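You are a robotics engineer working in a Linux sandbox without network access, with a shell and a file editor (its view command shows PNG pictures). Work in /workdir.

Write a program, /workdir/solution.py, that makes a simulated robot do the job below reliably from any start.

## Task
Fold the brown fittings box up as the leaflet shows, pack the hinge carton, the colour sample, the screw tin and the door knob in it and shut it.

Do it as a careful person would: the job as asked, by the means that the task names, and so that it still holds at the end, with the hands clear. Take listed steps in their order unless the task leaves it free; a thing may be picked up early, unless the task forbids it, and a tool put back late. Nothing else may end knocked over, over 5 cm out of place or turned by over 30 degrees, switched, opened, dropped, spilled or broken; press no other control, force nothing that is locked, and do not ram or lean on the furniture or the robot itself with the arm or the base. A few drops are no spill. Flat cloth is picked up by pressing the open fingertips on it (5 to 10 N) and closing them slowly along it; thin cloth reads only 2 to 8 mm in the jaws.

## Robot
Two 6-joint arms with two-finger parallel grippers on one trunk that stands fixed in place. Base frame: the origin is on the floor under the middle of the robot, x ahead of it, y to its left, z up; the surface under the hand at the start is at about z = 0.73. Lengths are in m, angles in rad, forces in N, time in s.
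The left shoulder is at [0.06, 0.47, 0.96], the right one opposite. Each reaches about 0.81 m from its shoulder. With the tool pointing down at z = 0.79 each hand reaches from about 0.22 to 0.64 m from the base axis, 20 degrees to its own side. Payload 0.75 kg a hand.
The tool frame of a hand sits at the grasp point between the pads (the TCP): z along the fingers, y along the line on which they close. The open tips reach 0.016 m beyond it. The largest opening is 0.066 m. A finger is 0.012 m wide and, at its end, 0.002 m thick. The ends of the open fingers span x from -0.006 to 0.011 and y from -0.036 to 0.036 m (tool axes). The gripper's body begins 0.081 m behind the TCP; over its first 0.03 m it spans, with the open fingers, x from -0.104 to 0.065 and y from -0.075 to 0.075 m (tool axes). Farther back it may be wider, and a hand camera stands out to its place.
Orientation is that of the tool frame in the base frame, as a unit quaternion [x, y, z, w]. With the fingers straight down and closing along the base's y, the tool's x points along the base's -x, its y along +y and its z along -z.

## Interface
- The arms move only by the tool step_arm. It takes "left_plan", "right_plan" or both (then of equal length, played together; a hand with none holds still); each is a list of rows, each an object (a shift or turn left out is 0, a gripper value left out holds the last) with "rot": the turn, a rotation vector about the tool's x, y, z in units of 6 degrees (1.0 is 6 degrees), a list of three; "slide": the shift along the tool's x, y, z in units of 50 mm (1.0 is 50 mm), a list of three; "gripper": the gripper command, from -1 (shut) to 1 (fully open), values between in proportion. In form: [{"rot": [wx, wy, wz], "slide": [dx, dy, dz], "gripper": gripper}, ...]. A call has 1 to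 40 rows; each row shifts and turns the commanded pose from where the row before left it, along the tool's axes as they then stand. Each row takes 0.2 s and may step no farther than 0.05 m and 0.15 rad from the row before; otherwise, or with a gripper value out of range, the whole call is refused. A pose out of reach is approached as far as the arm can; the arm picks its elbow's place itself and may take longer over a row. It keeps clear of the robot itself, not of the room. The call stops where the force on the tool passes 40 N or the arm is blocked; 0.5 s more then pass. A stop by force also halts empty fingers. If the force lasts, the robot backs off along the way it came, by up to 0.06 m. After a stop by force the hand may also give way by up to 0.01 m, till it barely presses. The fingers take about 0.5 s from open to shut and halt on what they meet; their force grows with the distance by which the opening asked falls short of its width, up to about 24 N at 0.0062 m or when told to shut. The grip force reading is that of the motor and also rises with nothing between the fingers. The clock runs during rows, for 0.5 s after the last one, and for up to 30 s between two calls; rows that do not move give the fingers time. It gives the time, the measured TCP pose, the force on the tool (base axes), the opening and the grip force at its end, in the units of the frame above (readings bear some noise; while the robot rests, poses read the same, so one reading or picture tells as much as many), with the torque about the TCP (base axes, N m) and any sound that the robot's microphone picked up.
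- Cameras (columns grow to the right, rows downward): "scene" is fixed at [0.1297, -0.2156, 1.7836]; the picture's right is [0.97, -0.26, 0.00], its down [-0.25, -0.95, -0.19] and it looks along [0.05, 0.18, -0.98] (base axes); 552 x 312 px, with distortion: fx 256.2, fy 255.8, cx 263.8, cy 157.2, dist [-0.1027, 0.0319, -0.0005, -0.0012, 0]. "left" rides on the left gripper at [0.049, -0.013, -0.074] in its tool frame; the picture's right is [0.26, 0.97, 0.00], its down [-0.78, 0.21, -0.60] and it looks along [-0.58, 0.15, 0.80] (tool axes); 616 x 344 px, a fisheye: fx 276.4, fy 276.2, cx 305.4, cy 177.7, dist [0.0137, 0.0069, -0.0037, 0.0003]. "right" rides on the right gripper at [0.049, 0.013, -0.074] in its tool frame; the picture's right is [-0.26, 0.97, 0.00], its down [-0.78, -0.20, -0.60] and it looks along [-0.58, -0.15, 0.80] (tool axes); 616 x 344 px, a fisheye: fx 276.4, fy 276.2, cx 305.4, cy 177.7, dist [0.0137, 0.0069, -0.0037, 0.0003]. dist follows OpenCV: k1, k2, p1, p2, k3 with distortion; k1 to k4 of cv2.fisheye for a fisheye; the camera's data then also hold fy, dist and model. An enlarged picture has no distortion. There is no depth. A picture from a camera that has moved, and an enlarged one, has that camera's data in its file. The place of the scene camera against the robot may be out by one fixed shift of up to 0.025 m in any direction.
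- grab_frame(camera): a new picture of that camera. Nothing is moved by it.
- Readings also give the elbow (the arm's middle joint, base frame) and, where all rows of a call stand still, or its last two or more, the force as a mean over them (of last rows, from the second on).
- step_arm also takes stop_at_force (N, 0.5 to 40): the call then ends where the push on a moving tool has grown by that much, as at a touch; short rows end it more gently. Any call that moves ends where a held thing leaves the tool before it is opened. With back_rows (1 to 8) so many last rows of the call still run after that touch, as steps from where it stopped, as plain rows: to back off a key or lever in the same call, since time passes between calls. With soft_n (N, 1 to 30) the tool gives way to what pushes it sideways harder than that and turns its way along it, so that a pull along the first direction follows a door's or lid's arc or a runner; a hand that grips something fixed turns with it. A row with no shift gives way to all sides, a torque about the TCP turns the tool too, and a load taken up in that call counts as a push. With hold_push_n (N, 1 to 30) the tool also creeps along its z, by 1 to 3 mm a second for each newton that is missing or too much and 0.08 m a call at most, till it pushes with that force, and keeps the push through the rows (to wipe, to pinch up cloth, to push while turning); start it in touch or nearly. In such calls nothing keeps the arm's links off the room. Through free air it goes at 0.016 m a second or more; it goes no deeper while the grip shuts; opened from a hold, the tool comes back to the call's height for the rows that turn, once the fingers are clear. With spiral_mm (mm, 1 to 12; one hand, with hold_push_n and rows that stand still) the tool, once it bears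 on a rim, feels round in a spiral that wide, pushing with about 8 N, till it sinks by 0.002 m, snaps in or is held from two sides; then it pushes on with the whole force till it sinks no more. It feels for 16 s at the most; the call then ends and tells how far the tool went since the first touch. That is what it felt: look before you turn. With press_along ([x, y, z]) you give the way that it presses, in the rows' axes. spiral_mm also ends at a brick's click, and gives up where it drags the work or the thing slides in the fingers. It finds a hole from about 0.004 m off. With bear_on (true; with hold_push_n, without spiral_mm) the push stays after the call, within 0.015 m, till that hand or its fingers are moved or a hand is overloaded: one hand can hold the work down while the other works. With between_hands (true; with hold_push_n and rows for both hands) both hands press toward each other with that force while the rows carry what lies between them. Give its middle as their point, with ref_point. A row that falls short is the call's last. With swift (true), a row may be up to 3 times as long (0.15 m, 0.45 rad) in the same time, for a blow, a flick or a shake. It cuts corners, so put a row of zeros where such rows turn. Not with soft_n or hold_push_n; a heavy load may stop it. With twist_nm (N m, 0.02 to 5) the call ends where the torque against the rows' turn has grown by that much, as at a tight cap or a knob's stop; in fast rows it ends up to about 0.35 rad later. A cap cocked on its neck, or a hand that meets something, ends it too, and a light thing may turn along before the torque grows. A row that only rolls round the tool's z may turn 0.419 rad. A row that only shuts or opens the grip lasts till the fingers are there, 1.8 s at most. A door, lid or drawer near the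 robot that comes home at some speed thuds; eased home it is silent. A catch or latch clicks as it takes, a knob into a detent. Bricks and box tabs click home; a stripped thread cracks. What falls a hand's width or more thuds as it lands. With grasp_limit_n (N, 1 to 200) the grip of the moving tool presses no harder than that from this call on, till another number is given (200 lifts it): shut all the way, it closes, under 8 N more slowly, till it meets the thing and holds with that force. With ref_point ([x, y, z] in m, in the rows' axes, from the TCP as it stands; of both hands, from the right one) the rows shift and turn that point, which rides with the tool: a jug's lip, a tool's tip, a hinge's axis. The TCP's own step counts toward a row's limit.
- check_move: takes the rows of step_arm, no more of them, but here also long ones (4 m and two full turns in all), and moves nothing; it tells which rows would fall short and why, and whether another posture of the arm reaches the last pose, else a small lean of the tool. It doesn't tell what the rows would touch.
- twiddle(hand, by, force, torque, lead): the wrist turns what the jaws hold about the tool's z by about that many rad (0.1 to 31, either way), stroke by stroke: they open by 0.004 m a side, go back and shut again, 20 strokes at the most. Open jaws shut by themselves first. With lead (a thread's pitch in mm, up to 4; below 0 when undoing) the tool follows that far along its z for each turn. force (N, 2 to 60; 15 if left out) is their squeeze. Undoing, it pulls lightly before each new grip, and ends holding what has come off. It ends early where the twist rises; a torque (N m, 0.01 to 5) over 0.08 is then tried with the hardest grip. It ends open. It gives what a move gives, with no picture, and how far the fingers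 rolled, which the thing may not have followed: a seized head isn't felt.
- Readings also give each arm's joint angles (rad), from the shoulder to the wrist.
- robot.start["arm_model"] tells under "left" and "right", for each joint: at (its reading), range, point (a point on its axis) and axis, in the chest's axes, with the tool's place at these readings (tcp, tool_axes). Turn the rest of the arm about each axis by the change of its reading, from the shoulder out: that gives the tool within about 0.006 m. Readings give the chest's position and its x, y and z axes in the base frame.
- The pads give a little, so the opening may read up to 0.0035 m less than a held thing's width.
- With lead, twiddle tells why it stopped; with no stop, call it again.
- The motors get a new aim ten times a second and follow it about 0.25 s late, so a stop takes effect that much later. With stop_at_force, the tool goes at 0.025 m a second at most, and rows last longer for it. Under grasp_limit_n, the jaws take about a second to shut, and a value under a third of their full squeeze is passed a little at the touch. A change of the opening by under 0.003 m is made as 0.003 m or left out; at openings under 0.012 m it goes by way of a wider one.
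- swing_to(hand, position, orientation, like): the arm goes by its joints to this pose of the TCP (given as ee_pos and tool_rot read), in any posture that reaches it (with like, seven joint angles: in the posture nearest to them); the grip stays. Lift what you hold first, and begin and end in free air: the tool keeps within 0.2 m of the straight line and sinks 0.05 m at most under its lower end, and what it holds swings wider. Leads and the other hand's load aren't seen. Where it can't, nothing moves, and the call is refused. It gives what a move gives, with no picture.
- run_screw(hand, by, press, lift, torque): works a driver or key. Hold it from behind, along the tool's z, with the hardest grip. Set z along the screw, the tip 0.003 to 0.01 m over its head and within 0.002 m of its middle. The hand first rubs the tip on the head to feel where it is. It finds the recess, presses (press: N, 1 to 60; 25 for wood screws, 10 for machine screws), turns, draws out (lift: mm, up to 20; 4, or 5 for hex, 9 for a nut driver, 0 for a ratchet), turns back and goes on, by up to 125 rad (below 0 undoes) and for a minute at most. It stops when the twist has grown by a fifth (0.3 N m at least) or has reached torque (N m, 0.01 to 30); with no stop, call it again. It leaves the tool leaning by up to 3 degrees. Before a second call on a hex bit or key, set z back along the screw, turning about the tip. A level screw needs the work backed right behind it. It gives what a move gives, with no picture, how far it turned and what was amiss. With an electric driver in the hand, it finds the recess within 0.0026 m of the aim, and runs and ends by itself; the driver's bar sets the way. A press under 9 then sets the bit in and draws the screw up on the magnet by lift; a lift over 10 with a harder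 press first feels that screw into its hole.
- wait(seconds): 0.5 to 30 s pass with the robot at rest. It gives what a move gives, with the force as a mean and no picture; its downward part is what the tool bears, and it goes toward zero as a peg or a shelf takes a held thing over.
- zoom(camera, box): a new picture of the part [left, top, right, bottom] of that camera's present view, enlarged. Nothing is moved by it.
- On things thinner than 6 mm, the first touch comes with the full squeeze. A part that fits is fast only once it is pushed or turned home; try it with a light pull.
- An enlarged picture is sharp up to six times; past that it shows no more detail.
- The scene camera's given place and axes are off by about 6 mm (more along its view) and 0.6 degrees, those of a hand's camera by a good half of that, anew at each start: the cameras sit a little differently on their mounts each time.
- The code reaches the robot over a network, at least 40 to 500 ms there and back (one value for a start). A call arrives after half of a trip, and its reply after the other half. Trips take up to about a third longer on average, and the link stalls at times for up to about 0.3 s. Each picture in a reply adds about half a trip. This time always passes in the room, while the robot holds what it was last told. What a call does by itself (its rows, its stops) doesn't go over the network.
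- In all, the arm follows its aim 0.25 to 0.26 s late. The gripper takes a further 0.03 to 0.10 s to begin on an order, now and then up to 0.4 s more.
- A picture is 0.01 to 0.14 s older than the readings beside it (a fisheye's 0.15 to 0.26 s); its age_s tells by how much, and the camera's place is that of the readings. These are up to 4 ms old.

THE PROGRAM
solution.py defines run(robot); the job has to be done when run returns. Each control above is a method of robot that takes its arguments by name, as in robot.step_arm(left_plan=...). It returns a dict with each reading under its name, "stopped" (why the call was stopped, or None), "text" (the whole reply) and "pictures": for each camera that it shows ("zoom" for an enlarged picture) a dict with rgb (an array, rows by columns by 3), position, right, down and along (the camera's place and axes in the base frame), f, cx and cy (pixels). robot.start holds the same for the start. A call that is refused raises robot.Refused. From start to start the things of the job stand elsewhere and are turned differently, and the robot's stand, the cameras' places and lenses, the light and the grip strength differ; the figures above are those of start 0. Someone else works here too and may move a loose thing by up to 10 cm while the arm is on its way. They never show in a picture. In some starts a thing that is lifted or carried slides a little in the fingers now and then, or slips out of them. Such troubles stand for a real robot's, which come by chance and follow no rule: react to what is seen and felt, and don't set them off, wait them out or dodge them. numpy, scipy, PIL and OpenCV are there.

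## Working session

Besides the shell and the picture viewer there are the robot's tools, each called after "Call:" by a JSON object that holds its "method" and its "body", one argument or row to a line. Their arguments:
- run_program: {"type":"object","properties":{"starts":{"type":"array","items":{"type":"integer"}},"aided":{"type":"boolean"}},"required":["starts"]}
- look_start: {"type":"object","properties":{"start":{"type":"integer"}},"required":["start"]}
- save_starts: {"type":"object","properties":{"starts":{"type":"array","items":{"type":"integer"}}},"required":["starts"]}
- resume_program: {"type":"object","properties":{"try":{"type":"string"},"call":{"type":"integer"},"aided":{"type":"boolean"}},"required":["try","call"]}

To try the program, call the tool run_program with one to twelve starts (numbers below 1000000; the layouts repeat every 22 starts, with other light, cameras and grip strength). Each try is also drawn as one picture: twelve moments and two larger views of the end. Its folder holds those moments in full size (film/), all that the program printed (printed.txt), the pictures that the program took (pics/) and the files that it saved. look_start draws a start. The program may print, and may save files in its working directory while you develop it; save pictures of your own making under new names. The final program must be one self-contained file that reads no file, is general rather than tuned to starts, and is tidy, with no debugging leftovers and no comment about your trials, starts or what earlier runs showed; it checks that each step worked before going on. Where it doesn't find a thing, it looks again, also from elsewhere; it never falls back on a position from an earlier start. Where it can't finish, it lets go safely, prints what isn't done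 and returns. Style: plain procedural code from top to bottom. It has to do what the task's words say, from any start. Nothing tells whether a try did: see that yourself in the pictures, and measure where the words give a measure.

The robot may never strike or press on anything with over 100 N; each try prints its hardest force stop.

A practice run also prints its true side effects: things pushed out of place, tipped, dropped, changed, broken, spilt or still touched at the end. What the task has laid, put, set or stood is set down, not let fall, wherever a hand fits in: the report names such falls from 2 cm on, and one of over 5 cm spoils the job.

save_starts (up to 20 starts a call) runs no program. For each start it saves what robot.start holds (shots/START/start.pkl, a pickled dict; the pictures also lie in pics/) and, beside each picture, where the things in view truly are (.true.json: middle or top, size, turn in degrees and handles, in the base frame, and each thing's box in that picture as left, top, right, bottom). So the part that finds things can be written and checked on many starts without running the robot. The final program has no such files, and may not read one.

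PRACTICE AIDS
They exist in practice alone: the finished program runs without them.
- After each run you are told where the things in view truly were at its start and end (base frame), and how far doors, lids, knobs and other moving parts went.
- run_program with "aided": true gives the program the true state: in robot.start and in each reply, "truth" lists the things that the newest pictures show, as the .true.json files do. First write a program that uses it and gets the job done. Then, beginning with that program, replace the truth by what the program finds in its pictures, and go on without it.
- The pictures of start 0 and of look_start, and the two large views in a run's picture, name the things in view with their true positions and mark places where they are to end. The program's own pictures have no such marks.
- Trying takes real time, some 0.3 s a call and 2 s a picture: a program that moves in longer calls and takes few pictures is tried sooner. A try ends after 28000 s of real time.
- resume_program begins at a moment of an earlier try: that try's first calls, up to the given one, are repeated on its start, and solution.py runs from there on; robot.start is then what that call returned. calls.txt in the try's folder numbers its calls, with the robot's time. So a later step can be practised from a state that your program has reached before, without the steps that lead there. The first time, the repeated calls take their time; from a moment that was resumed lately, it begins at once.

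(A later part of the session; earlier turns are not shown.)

```bash
cd /workdir; cat src/1_base.py src/2_arm.py
```

```text
"""Folds the fittings box, packs the four things into it and shuts it.

Lengths are in millimetres, angles in degrees and forces in newtons; joint angles alone are in radians.
The box's own frame has its origin under the middle of the base panel, u pointing away from the robot,
v toward the front wall and z up. A step that cannot be finished raises RuntimeError.
"""
import itertools
import re
from collections import namedtuple

import cv2
import numpy as np
from scipy.optimize import least_squares
from scipy.spatial.transform import Rotation

HANDS = ("left", "right")
TABLE = 730.0
U, V, UP = np.eye(3)

ROBOT = {}   # the link to the robot and its latest reading
ARM = {}     # for each hand: its calibration and what it was last told
CAMERA = {}  # for each camera: its calibration and how card and table look to it
BOX = {}     # where the box lies, and the angle of each crease
PLACES = {}  # where each of the things to pack was last seen


# ---------------------------------------------------------------- geometry

def sin(angle):
    return np.sin(np.radians(angle))


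def cos(angle):
    return np.cos(np.radians(angle))


def length(vector):
    return np.linalg.norm(vector, axis=-1)


def unit(vector):
    vector = np.asarray(vector, float)
    return vector / (length(vector)[..., None] + 1e-12)


def dot(a, b):
    return (a * b).sum(-1)


def wrapped(angle, period=360):
    return (angle + period / 2) % period - period / 2


def steps(first, last, count):
    """Even steps that lead from first to last."""
    return np.linspace(first, last, count + 1)[1:]


def rotation(vector):
    return cv2.Rodrigues(np.radians(np.asarray(vector, float)))[0]


def rotation_vector(matrix):
    return np.degrees(Rotation.from_matrix(matrix).as_rotvec())


def turn(axis, angle):
    return rotation(unit(axis) * angle)


def frame(z, x):
    """Axes with the given z, and with x as near to the given one as that allows."""
    z = unit(z)
    x = unit(x - dot(x, z) * z)
    return np.column_stack([x, np.cross(z, x), z])


def level(heading):
    return np.array([cos(heading), sin(heading), 0.0])


def heading_of(vector):
    return np.degrees(np.arctan2(vector[1], vector[0]))


# ---------------------------------------------------------------- the box

CARD = 2.6
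SIDES = {1: "far", -1: "near"}
ENDS = {1: "front", -1: "back"}
Panel = namedtuple("Panel", "parent crease outward outline")


def blank_panels():
    """The panels of the flat blank, each after the one that it hangs on."""
    def mirrored(half):
        return np.array(half + [(-u, v) for u, v in half[::-1]])

    panels = {
        "base": Panel(None, None, None, mirrored([(91.5, -86.6), (91.5, 86.6)])),
        "front wall": Panel("base", 86.6 * V, V, mirrored([(92.7, 86.6), (92.7, 137.6)])),
        "wall top": Panel("front wall", 137.6 * V, V, mirrored([(89, 137.6), (89, 144.4)])),
        "inner wall": Panel("wall top", 144.4 * V, V, mirrored(
            [(89, 144.4), (86, 193.5), (66, 193.5), (65, 196.5), (35, 196.5), (34, 193.5)])),
        "back wall": Panel("base", -86.6 * V, -V, mirrored([(91.5, -137.6), (91.5, -86.6)])),
        "lid": Panel("back wall", -137.6 * V, -V, mirrored([(87, -300.6), (87, -137.6)])),
        "flap": Panel("lid", -300.6 * V, -V, mirrored([(70.5, -342), (82, -300.6)])),
    }
    side = np.array([(91.5, -83.3), (142.5, -83.3), (142.5, 83.3), (91.5, 83.3)])
    ears = {1: np.array([(94.5, 83.3), (140.5, 83.3), (140.5, 125), (130.5, 143.5), (94.5, 143.5)]),
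            -1: np.array([(94.5, 83.3), (140.5, 83.3), (140.5, 122), (130.5, 140.5), (94.5, 140.5)])}
    wing = np.array([(87, -143.5), (100, -148), (112, -161), (122, -176), (129.5, -190), (129.5, -276), (87, -293)])
    for s, where in SIDES.items():
        panels[f"{where} side"] = Panel("base", 91.5 * s * U, s * U, side * (s, 1))
        panels[f"{where} wing"] = Panel("lid", 87 * s * U, s * U, wing * (s, 1))
        for e, end in ENDS.items():
            panels[f"{where} {end} ear"] = Panel(f"{where} side", 83.3 * e * V, e * V, ears[e] * (s, e))
    return panels


PANELS = blank_panels()
NAMES = list(PANELS)


def carried_by(name):
    """The panel and all that hang on it."""
    return [name] + [n for child in NAMES if PANELS[child].parent == name for n in carried_by(child)]


def panel_frames(angles):
    """For each panel, the rotation and shift that take it from the flat blank to its folded place."""
    frames = {"base": (np.eye(3), np.zeros(3))}
    for name in NAMES[1:]:
        panel = PANELS[name]
        R, shift = frames[panel.parent]
        fold, pivot = turn(np.cross(panel.outward, UP), angles[name]), panel.crease + UP * CARD / 2
        frames[name] = R @ fold, shift + R @ (pivot - fold @ pivot)
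    return frames


def spot(name, u, v, angles=None, depth=CARD / 2):
    """Where a point of the flat blank has got to, in the box's frame. Depth 0 is the card's outer face."""
    R, shift = panel_frames({**BOX["angles"], **(angles or {})})[name]
    return R @ (u, v, depth) + shift


def box_axes(box=BOX):
    v = level(box["heading"])
    return np.column_stack([np.cross(v, UP) * np.sign(v[1]), v, UP])


def from_box(points, box=BOX):
    return box["centre"] + np.asarray(points, float) @ box_axes(box).T


def to_box(points, box=BOX):
    return (points - box["centre"]) @ box_axes(box)


def outlines(box):
    """The outline of each panel in the base frame."""
    frames = panel_frames(box["angles"])
    return [from_box(np.insert(PANELS[name].outline, 2, CARD / 2, axis=1) @ R.T + shift, box)
            for name, (R, shift) in frames.items()]


# ---------------------------------------------------------------- the arms

UPPER_ARM, FOREARM, WRIST_TO_TCP = 305.94, 300.0, 200.0
ELBOW_BEND = 0.19611
REACH = 580.0
JOINT_RANGE = np.array([[-3.05, 3.05], [-1.815, 1.22], [0.25, 3.1], [-3.05, 3.05], [-1.83, 2.19], [-3.05, 3.05]])
JOINT_STIFFNESS = np.array([85, 230, 220, 40, 120, 20]) * 1000.0
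TIP = np.array([0.0, 0.0, 16.0])
HAND_CORNERS = np.array([(x, y * sign, z) for sign in (1, -1) for x, y, z in (
    (-30, 75, -81), (30, 75, -81), (68, 33, -70), (-120, 24, -85), (-120, 24, -145))])
OPEN = 66.0
NO_FORCE = np.zeros(3)

# A pose of the TCP in the base frame, the opening (None keeps it) and the force with which the fingertips press.
Pose = namedtuple("Pose", "p R width force", defaults=(None, NO_FORCE))


def side_of(hand):
    return 1 if hand == "left" else -1


def shoulder(hand):
    return np.array([60.0, 470.0 * side_of(hand), 960.0])


def about_y(angle):
    c, s = np.cos(angle), np.sin(angle)
    return np.array([[c, 0, s], [0, 1, 0], [-s, 0, c]])


def about_z(angle):
    c, s = np.cos(angle), np.sin(angle)
    return np.array([[c, -s, 0], [s, c, 0], [0, 0, 1]])


def links(hand, q):
    """The axes of the six joints, a point on each, and the pose of the TCP."""
    sign, start = -side_of(hand), shoulder(hand)
    waist = about_z(sign * q[0])
    elbow = start + waist @ about_y(q[1] + ELBOW_BEND)[:, 2] * UPPER_ARM
    forearm = waist @ about_y(q[1] + q[2])
    wrist = elbow + forearm[:, 2] * FOREARM
    rolled = forearm @ about_z(sign * q[3])
    R = rolled @ about_y(q[4]) @ about_z(sign * q[5])
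    axes = np.array([sign * UP, waist[:, 1], waist[:, 1], sign * forearm[:, 2], rolled[:, 1], sign * R[:, 2]])
    return axes, np.array([start, start, elbow, wrist, wrist, wrist]), Pose(wrist + R[:, 2] * WRIST_TO_TCP, R)


def forward(hand, q):
    return links(hand, q)[2]


def to_wrist(hand, pose):
    return pose.p - pose.R[:, 2] * WRIST_TO_TCP - shoulder(hand)


def inverse(hand, pose, near=None):
    """Joint angles for a pose: those nearest to the given ones, or else those with the wrist bent downward."""
    sign, wrist = -side_of(hand), to_wrist(hand, pose)
    bend = np.arccos(np.clip((wrist @ wrist - UPPER_ARM ** 2 - FOREARM ** 2) / (2 * UPPER_ARM * FOREARM), -1, 1))
    lift = np.arctan2(length(wrist[:2]), wrist[2]) - ELBOW_BEND
    lift -= np.arctan2(FOREARM * np.sin(bend), UPPER_ARM + FOREARM * np.cos(bend))
    arm = [sign * np.arctan2(wrist[1], wrist[0]), lift, bend + ELBOW_BEND]
    M = (about_z(sign * arm[0]) @ about_y(arm[1] + arm[2])).T @ pose.R
    both = [np.array(arm + [sign * np.arctan2(f * M[1, 2], f * M[0, 2]), f * np.arccos(np.clip(M[2, 2], -1, 1)),
                            sign * np.arctan2(f * M[2, 1], -f * M[2, 0])]) for f in (1, -1)]
    if near is None:
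        return both[0]
    return min((near + wrapped(q - near, 2 * np.pi) for q in both), key=lambda q: np.abs(q - near).sum())


def reading(hand, what):
    return ROBOT["reading"][f"{hand}_{what}"]


def joints(hand):
    return np.array(reading(hand, "joint angles"))[[0, 1, 3, 4, 5, 6]]


def opening(hand):
    return reading(hand, "grip_width") * 1000


def actual(hand):
    """Where the hand truly is."""
    return forward(hand, joints(hand) + ARM[hand]["offsets"])


def aim(hand):
    """Where the hand was last sent."""
    return ARM[hand]["aim"]


def restart_from_here(hand, width):
    """Takes the hand's present place as its command, as the robot does after a stop."""
    arm = ARM[hand]
    arm.update(command=forward(hand, joints(hand)), aim=actual(hand)._replace(width=width),
               q=joints(hand) + arm["offsets"], trim=np.zeros(6), trend=np.zeros(6))


def motor_command(hand, pose):
    """The pose to ask for so that the soft joints, with their offsets, sag and friction, give the wanted one."""
    arm = ARM[hand]
    q = inverse(hand, pose, arm["q"])
    if np.any(q < JOINT_RANGE[:, 0]) or np.any(q > JOINT_RANGE[:, 1]):
        raise RuntimeError(f"the {hand} arm cannot reach where it has to go")
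    change = q - arm["q"]
    arm["trim"] = arm["trim"] * np.exp(-np.abs(change) / 0.1)
    arm["trend"] = np.clip(arm["trend"] + change / 0.002, -1, 1)
    if length(pose.force) > 11 and np.abs(change).max() < 1e-4:
        arm["trend"] = np.zeros(6)
    arm.update(q=q, aim=pose)
    axes, points, _ = links(hand, q)
    elbow, wrist, palm = length((np.array([points[2], points[3], pose.p - 95 * pose.R[:, 2]]) - points[0])[:, :2])
    load = (0.7 * elbow + 0.6 * wrist + 0.45 * palm) * 0.0098
    friction = np.array([2.5, 3 + 1.75 * load, 6.5, 3.0, 3.3, 2.8]) / 1000
    sag = max(0, load - 4.5) * np.array([0, -3.9, 1.8, 0, -1.7, 0]) / 1000
    strain = np.cross(axes, pose.p + pose.R @ TIP - points) @ pose.force / JOINT_STIFFNESS
    return forward(hand, q - arm["offsets"] + arm["trend"] * friction + sag + strain + arm["trim"])


def row_to(hand, pose):
    """The row of step_arm that brings the hand to the pose."""
    last, wanted = ARM[hand]["command"], motor_command(hand, pose)
    slide, spin = last.R.T @ (wanted.p - last.p), rotation_vector(last.R.T @ wanted.R)
    share = 1 / max(1, length(slide) / 49, length(spin) / 8.5)
    ARM[hand]["command"] = Pose(last.p + last.R @ slide * share, last.R @ rotation(spin * share))
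    return {"slide": (slide * share / 50).tolist(), "rot": (spin * share / 6).tolist(),
            "gripper": float(np.clip(2 * pose.width / OPEN - 1, -1, 1))}


def in_rows(first, way, pace, turning, closing):
    """Cuts a way into poses a row apart."""
    poses = []
    for goal in way:
        goal = goal if goal.width is not None else goal._replace(width=first.width)
        spin = rotation_vector(first.R.T @ goal.R)
        count = max(1, length(goal.p - first.p) / pace, length(spin) / turning,
                    abs(goal.width - first.width) / closing, length(goal.force - first.force) / 6)
        for t in steps(0, 1, int(np.ceil(count - 1e-6))):
            poses.append(Pose(first.p + t * (goal.p - first.p), first.R @ rotation(t * spin),
                              first.width + t * (goal.width - first.width),
                              first.force + t * (goal.force - first.force)))
        first = goal
    for i in range(len(poses) - 2, -1, -1):
        if abs(poses[i].width - poses[i + 1].width) < 3.2:  # the gripper ignores smaller changes
            poses[i] = poses[i]._replace(width=poses[i + 1].width)
    return poses


def move(ways, pace=35, turning=8, closing=30, still=0, **options):
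    """Takes each hand through its poses, by at most so many millimetres and degrees a row."""
    rows = {hand: in_rows(aim(hand), way, pace, turning, closing) for hand, way in ways.items()}
    count, done = max(map(len, rows.values())) + still, 0
    while done < count:
        before = {hand: dict(ARM[hand]) for hand in HANDS}
        try:
            plans = {f"{hand}_plan": [row_to(hand, poses[min(i, len(poses) - 1)])
                                      for i in range(done, min(count, done + 40))] for hand, poses in rows.items()}
            reply = ROBOT["reading"] = ROBOT["link"].step_arm(**plans, **options)
        except (RuntimeError, ROBOT["link"].Refused) as refusal:
            ARM.update(before)
            raise RuntimeError(refusal) from None
        ROBOT["clicks"] += reply["text"].count("click")
        if not reply["stopped"]:
            done += 40
            continue
        for hand in HANDS:
            rows.setdefault(hand, [aim(hand)])
            restart_from_here(hand, aim(hand).width)
        row = re.search(r"row (\d+)", reply["stopped"])
        if "left the tool" not in reply["stopped"] or not row:
            raise RuntimeError(f"a move was stopped: {reply['stopped']}")
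        done += int(row.group(1)) - 1


def settle(hand):
    """Works off the error with which a free hand has come to rest."""
    arm = ARM[hand]
    for _ in range(3):
        error = actual(hand).p - aim(hand).p
        if length(error[:2]) < 1.3 and abs(error[2]) < 2.6:
            return
        lag = arm["q"] - arm["offsets"] - joints(hand)
        behind = lag * arm["trend"] >= 0
        arm["trim"] = arm["trim"] + lag * behind
        arm["trend"] = np.where(~behind & (np.abs(lag) > 0.002), np.sign(lag), arm["trend"])
        move({hand: [aim(hand)]})


def wait(seconds):
    ROBOT["reading"] = ROBOT["link"].wait(seconds=seconds)


def grip(hand, width, closing=10, still=2, **options):
    """Opens or shuts the jaws where they are and tells how wide they stand."""
    move({hand: [aim(hand)._replace(width=width)]}, closing=closing, still=still, **options)
    return opening(hand)


# ---------------------------------------------------------------- poses and ways

def end_of(hand):
    """1 for the hand at the front of the box, -1 for the hand at its lid."""
    return side_of(hand) * int(np.sign(sin(BOX["heading"])))


def hand_at(end):
    return next(hand for hand in HANDS if end_of(hand) == end)


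def other(hand):
    return HANDS[hand == "left"]


def pointing(z, x):
    """The orientation with these tool axes, given in the box's frame."""
    return frame(box_axes() @ z, box_axes() @ x)


def spun(R, axis, angle):
    """The orientation turned about an axis of the box's frame."""
    return turn(box_axes() @ axis, angle * np.linalg.det(box_axes())) @ R


def upright(hand, pitch, roll=0):
    """Jaws that close along u. The wrist leans to the hand's own end by pitch and away from the robot by roll."""
    end = end_of(hand)
    return spun(pointing(-UP * cos(pitch) - end * V * sin(pitch), end * V), V, roll)


def across(tilt, pitch=0):
    """Jaws that close along v. The wrist leans to the front by tilt and toward the robot by pitch."""
    return spun(pointing(U * sin(pitch) - UP * cos(pitch), -U), U, -tilt)


def natural(hand, point):
    """Straight down over a point, with the wrist untwisted."""
    return frame(-UP, shoulder(hand) - point)


def at(point, R, part=TIP, width=None, force=NO_FORCE):
    """The pose that has a part of the tool at a point. Point and force are in the box's frame."""
    return Pose(from_box(point) - R @ part, R, width, box_axes() @ force)


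def fingertip(R, toward, width):
    """The tip of the finger that lies in the given direction of the box's frame."""
    return TIP + (0, np.sign(R[:, 1] @ box_axes() @ toward) * width / 2, 0)


def lowest_corner(R):
    """From the middle of a fingertip to the corner that touches a level surface first."""
    return np.array([-6 * np.sign(R[2, 0]), 0, 0])


def whereabouts(hand, part=TIP):
    """Where a part of the tool truly is, in the box's frame."""
    return to_box(actual(hand).p + actual(hand).R @ part)


def above(pose, rise):
    return Pose(pose.p + rise * UP, pose.R, pose.width)


def backed(pose, distance):
    return Pose(pose.p - distance * pose.R[:, 2], pose.R, pose.width)


def pressing(pose, force):
    return pose._replace(force=box_axes() @ force)


def within_reach(hand, pose):
    """The pose, leaned about the fingertips as far as the arm needs to reach it."""
    tip, R = pose.p + pose.R @ TIP, pose.R
    for _ in range(3):
        wrist = to_wrist(hand, Pose(tip - R @ TIP, R))
        R = turn(np.cross(wrist, UP), np.degrees(max(0, length(wrist) - REACH) / 216)) @ R
    return pose._replace(p=tip - R @ TIP, R=R)


def clearance(pose):
    """The height of the hand's lowest part above the table."""
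    return (np.vstack([HAND_CORNERS, TIP]) @ pose.R[2]).min() + pose.p[2] - TABLE


def raised(hand, pose, height):
    """The pose with all of the hand at least so high above the table."""
    return within_reach(hand, above(pose, max(0, height - clearance(pose))))


def route(hand, goal, height=110):
    """The way up to a free height, across with the wrist going straight and turning evenly, and on to the goal."""
    first, last = raised(hand, aim(hand), height), raised(hand, goal, height)
    q0, q1 = inverse(hand, first, ARM[hand]["q"]), inverse(hand, last)
    count = int(max(length((q1 - q0)[3:]) / 0.13, length(last.p - first.p) / 30)) + 1
    way = [first]
    for t in steps(0, 1, count):
        q = q0 + t * (q1 - q0)
        wrist = shoulder(hand) + (1 - t) * to_wrist(hand, first) + t * to_wrist(hand, last)
        for _ in range(3):
            q[:3] = inverse(hand, Pose(wrist + WRIST_TO_TCP * UP, np.eye(3)))[:3]
            pose = forward(hand, q)
            wrist = wrist + UP * 0.8 * ((1 - t) * clearance(first) + t * clearance(last) - clearance(pose))
        way.append(pose._replace(width=goal.width))
    return way[:-1] + [last, goal]


def awkwardness(hand, pose):
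    """Grows from 0 as a pose nears the end of the arm's reach, a joint's stop or the robot's own stand."""
    q = inverse(hand, pose)
    body = HAND_CORNERS @ pose.R.T + pose.p
    stand = np.maximum(body[:, 0] - 185, body[:, 2] - TABLE - 125).min()
    return (max(0, length(to_wrist(hand, pose)) - REACH) / 5 + max(0, -stand) / 10
            + 10 * (max(0, abs(q[5]) - 2.7) + max(0, q[1] - 1.1) + max(0, 0.45 - q[4]) + max(0, q[4] - 2.0)))
```

```bash
cd /workdir; cat src/3_sight.py
```

```text
# ---------------------------------------------------------------- pictures

def project(picture, points):
    """The pixels at which points of the base frame appear."""
    x, y, z = np.moveaxis((points - picture["position"]) @ picture["axes"], -1, 0)
    k = picture["dist"]
    if picture["model"] == "fisheye":
        radius = np.hypot(x, y) + 1e-9
        t = np.arctan2(radius, z)
        scale = t * (1 + k[0] * t ** 2 + k[1] * t ** 4 + k[2] * t ** 6 + k[3] * t ** 8) / radius
        scale = np.where(t < 1.15, scale, 1e3)
    else:
        squared = (x * x + y * y) / (z * z)
        scale = (1 + k[0] * squared + k[1] * squared ** 2 + k[4] * squared ** 3) / z
    return np.stack([picture["cx"] + picture["f"] * x * scale, picture["cy"] + picture["fy"] * y * scale], -1)


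def sampled(image, pixels, outside=0.0):
    pixels = np.clip(pixels, -100, 2000).astype(np.float32)
    return cv2.remap(image, pixels[..., 0], pixels[..., 1], cv2.INTER_LINEAR, borderValue=(outside,) * 3)


def given_camera(data):
    """Place and axes of a camera as the robot gives them."""
    left, _, right = np.linalg.svd(np.column_stack([data["right"], data["down"], data["along"]]))
    return Pose(np.array(data["position"]) * 1000, left @ right)


def hand_camera(hand, q, offsets, mount):
    tool = forward(hand, q + offsets)
    return Pose(tool.p + tool.R @ mount.p, tool.R @ mount.R)


def arm_spheres(camera):
    """Centres and radii of spheres that cover what the arms may hide from a camera."""
    spheres = []
    for hand in HANDS:
        if hand != camera:
            _, points, tool = links(hand, joints(hand) + ARM[hand]["offsets"])
            spheres += [(*(points[0] + t * (points[2] - points[0])), 65) for t in np.linspace(0, 1, 6)]
            spheres += [(*(points[2] + t * (points[3] - points[2])), 45) for t in np.linspace(0, 1, 9)]
            spheres += [(*(tool.p + tool.R @ (x, y, z)), radius) for x, y, z, radius in (
                (0, 0, -160, 50), (0, -40, -95, 50), (0, 40, -95, 50), (-85, 0, -115, 45), (50, 0, -85, 42),
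                (0, -25, -40, 38), (0, 25, -40, 38), (0, 0, -5, 18))]
    return np.array(spheres)


def behind_arms(picture, points):
    ray, centres = unit(points - picture["position"]), picture["spheres"][:, :3] - picture["position"]
    along = ray @ centres.T
    return np.any((dot(centres, centres) - along ** 2 < picture["spheres"][:, 3] ** 2) & (along > 0), axis=-1)


def as_picture(camera, data):
    """A picture with its calibrated camera, and with how brown and how light each pixel is."""
    colour = cv2.GaussianBlur(data["rgb"].astype(np.float32), (0, 0), 0.8)
    red, green, blue = cv2.split(colour)
    picture = {"camera": camera, "colour": colour, "spheres": arm_spheres(camera),
               "brown": (red - green) / (red + green + 8) + 0.4 * (green - blue) / (green + blue + 8),
               "light": np.log(colour.mean(2) + 8), "model": data.get("model"), "dist": data.get("dist", np.zeros(5)),
               "f": data["f"], "fy": data.get("fy", data["f"]), "cx": data["cx"], "cy": data["cy"]}
    picture["dark"] = (picture["light"] < np.percentile(picture["light"], 80) - 0.7).astype(np.float32)
    if camera == "scene":
        given, error = given_camera(data), CAMERA[camera]["error"]
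        picture.update(position=given.p + error[:3], axes=rotation(error[3:]) @ given.R)
    else:
        place = hand_camera(camera, joints(camera), ARM[camera]["offsets"], CAMERA[camera]["mount"])
        picture.update(position=place.p, axes=place.R, joints=joints(camera))
    return picture


def take(camera):
    return as_picture(camera, ROBOT["link"].grab_frame(camera=camera)["pictures"][camera])


def zoom_on(points, margin):
    """The part of the scene camera's view that holds the points, enlarged."""
    scene = as_picture("scene", ROBOT["link"].start["pictures"]["scene"])
    pixels = project(scene, np.vstack([points + margin * level(heading) for heading in range(0, 360, 45)]))
    size = np.array(scene["light"].shape[::-1])
    extent = size * min(1, max(np.ptp(pixels, axis=0) / size))
    corner = np.clip((pixels.min(0) + pixels.max(0) - extent) / 2, 0, size - extent)
    reply = ROBOT["link"].zoom(camera="scene", box=[*corner.tolist(), *(corner + extent).tolist()])
    return as_picture("scene", reply["pictures"]["zoom"])


def plane_grid(middle, radius, cell):
    """Level points round a middle: columns run along x and rows along y."""
    span = np.arange(-int(radius / cell), int(radius / cell) + 1) * cell
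    return middle + np.stack([*np.meshgrid(span, span), np.zeros((len(span), len(span)))], -1)


def shadow_mask(picture, polygons, middle, radius, cell):
    """What the polygons cover of the plane grid, as the camera sees them."""
    eye, half = picture["position"], int(radius / cell)
    mask = np.zeros((2 * half + 1, 2 * half + 1), np.uint8)
    for polygon in polygons:
        cast = eye + (polygon - eye) * ((middle[2] - eye[2]) / (polygon[:, 2:] - eye[2]))
        cv2.fillPoly(mask, [np.round(((cast - middle)[:, :2] / cell + half) * 16).astype(np.int32)], 1, shift=4)
    return mask


def grown(mask, cells):
    return cv2.dilate(mask, cv2.getStructuringElement(cv2.MORPH_ELLIPSE, (2 * int(cells) + 1,) * 2))


def mean_under(image, mask):
    """The mean of the image under the mask, for every place of the mask's middle."""
    return cv2.filter2D(image, -1, mask.astype(np.float32) / mask.sum(), borderType=cv2.BORDER_CONSTANT)


# ---------------------------------------------------------------- following the box

def flat_map():
    """The number of the panel, from 1, at each millimetre of the flat blank."""
    labels = np.zeros((720, 320), np.uint8)
    for number, panel in enumerate(PANELS.values(), 1):
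        cv2.fillPoly(labels, [np.round((panel.outline + (160, 360)) * 16).astype(np.int32)], number, shift=4)
    return labels


FLAT_MAP = flat_map()


def panel_at(flat):
    cell = np.round(np.clip(flat[..., :2] + (160, 360), 0, (319, 719))).astype(int)
    return FLAT_MAP[cell[..., 1], cell[..., 0]].astype(int) - 1


def rim_samples():
    """Points along each panel's rim on both faces, with the way outward, the face and the panel's number."""
    samples = []
    for number, panel in enumerate(PANELS.values()):
        corners = np.insert(panel.outline, 2, CARD / 2, axis=1)
        following = np.roll(corners, -1, axis=0)
        sense = np.sign(np.cross(corners, following)[:, 2].sum())
        for a, b in zip(corners, following):
            count = int(length(b - a) / 6) if length(b - a) > 12 else 0
            for i, face in itertools.product(range(count), (1, -1)):
                samples.append((*(a + (b - a) * (i + 0.5) / count + face * UP * CARD / 2),
                                *np.cross(unit(b - a), UP) * sense, face, number))
    samples = np.array(samples)
    return samples[:, :3], samples[:, 3:6], samples[:, 6], samples[:, 7].astype(int)


RIM_POINT, RIM_OUTWARD, RIM_FACE, RIM_PANEL = rim_samples()
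RIM_CUT = panel_at(RIM_POINT + 3.5 * RIM_OUTWARD) < 0


def first_hits(rotations, shifts, eye, points):
    """For rays from the eye through points: the first panel met, and how far along, as a share of the way."""
    start = np.einsum("kji,kj->ki", rotations, eye - shifts)
    ray = (points - eye) @ rotations
    share = (CARD / 2 - start[:, 2:]) / np.where(np.abs(ray[..., 2]) < 1e-6, 1e-6, ray[..., 2])
    met = panel_at(start[:, None] + share[..., None] * ray) == np.arange(len(NAMES))[:, None]
    share = np.where(met & (share > 0), share, np.inf)
    return share.argmin(0), share.min(0)


def visible_edges(picture, box, names):
    """The rim samples of these panels that should show as edges in the picture."""
    frames = panel_frames(box["angles"])
    rotations, shifts = (np.array(part) for part in zip(*frames.values()))
    eye = to_box(picture["position"], box)
    chosen = np.isin(RIM_PANEL, [NAMES.index(name) for name in names])
    panel = RIM_PANEL[chosen]
    point = np.einsum("nij,nj->ni", rotations[panel], RIM_POINT[chosen]) + shifts[panel]
    outward = np.einsum("nij,nj->ni", rotations[panel], RIM_OUTWARD[chosen])
    face = rotations[panel][:, :, 2] * RIM_FACE[chosen, None]
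    ray, tangent = unit(point - eye), np.cross(outward, face)
    contour = (dot(face, ray) < 0) != (dot(outward, ray) < 0)
    ridge = (dot(face, ray) < 0) & (dot(outward, ray) < -0.3) & RIM_CUT[chosen]
    away = unit(np.cross(tangent, ray))
    away *= np.sign(dot(away, outward + face))[:, None]
    behind, depth = first_hits(rotations, shifts, eye, point + 2.5 * away)
    gap = np.abs(dot(point - shifts[behind], rotations[behind][:, :, 2]) - CARD / 2)
    free = contour & np.isinf(depth)
    shown = free | contour & (depth > 1) & (gap > 4) | ridge & (depth > 1)
    shown &= first_hits(rotations, shifts, eye, point)[1] > 0.999
    pixel, aside, along = (project(picture, from_box(point + step, box)) for step in (0, away, tangent))
    normal = unit(along - pixel)[:, ::-1] * (1, -1)
    scale = dot(aside - pixel, normal)
    shown &= np.all((pixel > 3) & (pixel < np.array(picture["light"].shape[::-1]) - 4), axis=1)
    shown &= ~behind_arms(picture, from_box(point, box))
    edges = {"panel": panel, "point": point, "away": away, "pixel": pixel, "free": free, "scale": np.abs(scale),
             "normal": normal * np.sign(scale)[:, None], "weight": np.minimum(1, length(along - pixel))}
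    return {key: value[shown] for key, value in edges.items()}


def edge_strength(picture, edges, reach):
    """How much the picture looks like each edge, at half pixels up to the reach to both sides of it.

    Against the room an edge is where the card's colour ends, against other card where the light changes.
    Also tells where there is no card, and where dark parts of the robot may be in the way.
    """
    offsets = np.arange(-reach - 2, reach + 2.1, 0.5)
    pixels = edges["pixel"][:, None] + offsets[:, None] * edges["normal"][:, None]
    colours = CAMERA[picture["camera"]]
    card = (sampled(picture["brown"], pixels) - colours["table"]) / (colours["card"] - colours["table"])
    light = sampled(picture["light"], pixels)
    dark = ((sampled(picture["dark"], pixels, 1) > 0.3) & (card < 0.6)).astype(np.uint8)
    hidden = cv2.dilate(dark, np.ones((1, 13), np.uint8))[:, 4:-4] > 0
    card = np.clip(card, -0.3, 1.5)
    inside, outside = card[:, :-8], card[:, 8:]
    shading = np.abs(light[:, :-8] - light[:, 8:]) / 0.35 * (np.minimum(inside, outside) > 0.5)
    strength = np.where(edges["free"][:, None], (inside - outside) * (outside < 0.7), shading)
    return strength * ~hidden, (inside < 0.4) & ~hidden, hidden


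def agreement(pictures, box, names):
    """The evidence for the panels' edges being where the model has them, and how much there was to see."""
    evidence = seen = 0.0
    for picture in pictures:
        edges = visible_edges(picture, box, names)
        if len(edges["point"]):
            strength, bare, hidden = edge_strength(picture, edges, 1)
            weight = edges["weight"] * ~hidden.any(1) * np.where(edges["free"], 1, 0.6)
            evidence += weight @ (np.clip(strength.max(1), 0, 1) - 0.3 - 0.4 * bare.all(1))
            seen += weight.sum()
    return evidence, seen


def edge_equations(picture, box, names, creases, reach):
    """The pixels by which edges lie off the model, and how these follow the box, its creases and the camera."""
    edges = visible_edges(picture, box, names)
    if not len(edges["point"]):
        return np.zeros((0, 9 + len(creases))), np.zeros(0), np.zeros(0)
    strength = edge_strength(picture, edges, reach)[0]
    rows, best = np.arange(len(strength)), np.clip(strength.argmax(1), 1, strength.shape[1] - 2)
    before, peak, after = (strength[rows, best + i] for i in (-1, 0, 1))
    fine = np.clip((before - after) / np.minimum(before - 2 * peak + after, -1e-6) / 2, -1, 1)
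    found = (peak > 0.35) & (peak >= np.maximum(before, after)) & (np.minimum(before, after) > 0)
    if reach > 4:
        found &= edges["free"]
    point, away, frames = edges["point"], edges["away"], panel_frames(box["angles"])
    outward = away @ box_axes(box).T
    columns = [outward[:, 0], outward[:, 1], np.cross(from_box(point, box) - box["centre"], outward)[:, 2] / 57.3]
    for name in creases:
        R, shift = frames[name]
        pivot, axis = R @ (PANELS[name].crease + UP * CARD / 2) + shift, R @ np.cross(PANELS[name].outward, UP)
        carried = np.isin(edges["panel"], [NAMES.index(other_name) for other_name in carried_by(name)])
        columns.append(carried * dot(np.cross(axis, point - pivot), away) / 57.3)
    columns += [*-outward.T, *np.cross(outward, from_box(point, box) - picture["position"]).T / 57.3]
    spread = np.hypot(0.5 + reach / 8, 0.5 * edges["scale"])
    slopes = np.column_stack(columns) * (edges["scale"] / spread)[:, None]
    weight = edges["weight"] * np.where(edges["free"], 1, 0.3) / 3
    return slopes[found], (((best + fine) / 2 - reach) / spread)[found], weight[found]


def fit_model(pictures, box, names, creases, reaches, box_play, camera_play):
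    """Shifts the box, its creases and the cameras, each within its play, till the edges match the pictures.

    Returns the inverse of the covariance of these changes.
    """
    shared = 3 + len(creases)
    play = np.array([*box_play, *creases.values(), *np.repeat(camera_play, 3).tolist() * len(pictures)], float)
    total = np.zeros(len(play))
    for reach in reaches:
        parts = [edge_equations(picture, box, names, creases, reach) for picture in pictures]
        slopes = np.vstack([np.hstack([part[0][:, :shared], np.kron(np.eye(len(parts))[i], part[0][:, shared:])])
                            for i, part in enumerate(parts)])
        misses, weight = (np.concatenate([part[i] for part in parts]) for i in (1, 2))
        change = np.zeros(len(play))
        for _ in range(5):
            trust = weight / (1 + (misses - slopes @ change) ** 2)
            information = slopes.T @ (slopes * trust[:, None]) + np.diag(play ** -2)
            change = np.linalg.solve(information, slopes.T @ (trust * misses) - total / play ** 2)
        total += change
        box.update(centre=box["centre"] + (*change[:2], 0), heading=box["heading"] + change[2])
        box["angles"] = {**box["angles"], **{name: box["angles"][name] + c for name, c in zip(creases, change[3:])}}
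        for picture, shift in zip(pictures, change[shared:].reshape(-1, 6)):
            picture.update(position=picture["position"] + shift[:3], axes=rotation(shift[3:]) @ picture["axes"])
    return information


def search_box(picture, box, radius, turns):
    """The box laid where its outline best covers what is brown, within a radius and at one of the turns."""
    cell, size = 4, 380
    grid = plane_grid(box["centre"], radius + size, cell)
    pixels = project(picture, grid)
    brown = sampled(picture["brown"], pixels)
    clear = (sampled(picture["dark"], pixels, 1) < 0.3) & ~behind_arms(picture, grid)
    if clear.sum() < 500:
        return dict(box)
    card = np.clip((brown - np.percentile(brown[clear], 25)) / 0.05 - 1.8, -1, 1).astype(np.float32) * clear
    near = length(grid - box["centre"]) <= radius
    best, found = -np.inf, None
    for heading in box["heading"] + np.array(turns):
        mask = shadow_mask(picture, outlines({**box, "heading": heading}), box["centre"], size, cell)
        ring = grown(mask, 25 / cell) - mask
        score = np.where(near, mean_under(card, mask) - mean_under(card, ring), -np.inf)
        if score.max() > best:
            best, found = score.max(), {**box, "heading": heading, "centre": grid.reshape(-1, 3)[score.argmax()]}
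    return found


def learn_colours(picture, box):
    """Notes how brown the flat blank and the table round it are to this camera."""
    grid = plane_grid(box["centre"], 380, 4)
    pixels = project(picture, grid)
    brown = sampled(picture["brown"], pixels)
    clear = (sampled(picture["dark"], pixels, 1) < 0.3) & ~behind_arms(picture, grid)
    mask = shadow_mask(picture, outlines(box), box["centre"], 380, 4)
    card, table = brown[clear & (mask > 0)], brown[clear & (grown(mask, 10) > mask)]
    if min(len(card), len(table)) < 100 or np.median(card) - np.median(table) < 0.06:
        raise RuntimeError("the flat box is not to be seen")
    CAMERA[picture["camera"]].update(card=np.median(card), table=np.median(table))


def matches(pictures, box, names):
    evidence, seen = agreement(pictures, box, names)
    return seen > 15 and evidence > 0.2 * seen


def scan_creases(pictures, box, ranges, names):
    """Sets a group of creases to the angles, within their ranges, that the pictures bear out best."""
    spacing = 2 if len(ranges) == 1 else 4
    options = [{**box["angles"], **dict(zip(ranges, angles))}
               for angles in itertools.product(*(np.arange(low, high + 1, spacing) for low, high in ranges.values()))]
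    box["angles"] = max(options, key=lambda angles: agreement(pictures, {**box, "angles": angles}, names)[0])


def look(*groups, hands=HANDS):
    """Brings BOX up to date. Each group gives creases that have been worked, with the range that each may be in."""
    pictures = [zoom_on(np.vstack(outlines(BOX)), 25)] + [take(hand) for hand in hands]
    unsure = [{name for crease in group for name in carried_by(crease)} for group in groups]
    sure = [name for name in NAMES if not any(name in names for names in unsure)]
    box = dict(BOX)
    fit_model(pictures, box, sure, {}, (14, 8, 5, 3), (10, 10, 3), (0.3, 0.05))
    if not matches(pictures, box, sure):
        pictures[0] = zoom_on(np.vstack(outlines(BOX)), 130)
        box = search_box(pictures[0], BOX, 130, range(-45, 46, 3))
        fit_model(pictures, box, sure, {}, (14, 8, 5, 3), (10, 10, 3), (0.3, 0.05))
        if not matches(pictures, box, sure):
            raise RuntimeError("the box is not to be seen")
    for i, group in enumerate(groups):
        scan_creases(pictures, box, group, unsure[i].difference(*unsure[i + 1:]))
    bent = {name: 3 for name, angle in box["angles"].items() if abs(angle) > 3}
    fit_model(pictures, box, NAMES, bent, (3, 2, 2), (2, 2, 1), (0.7, 0.15))
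    BOX.update(box)
```

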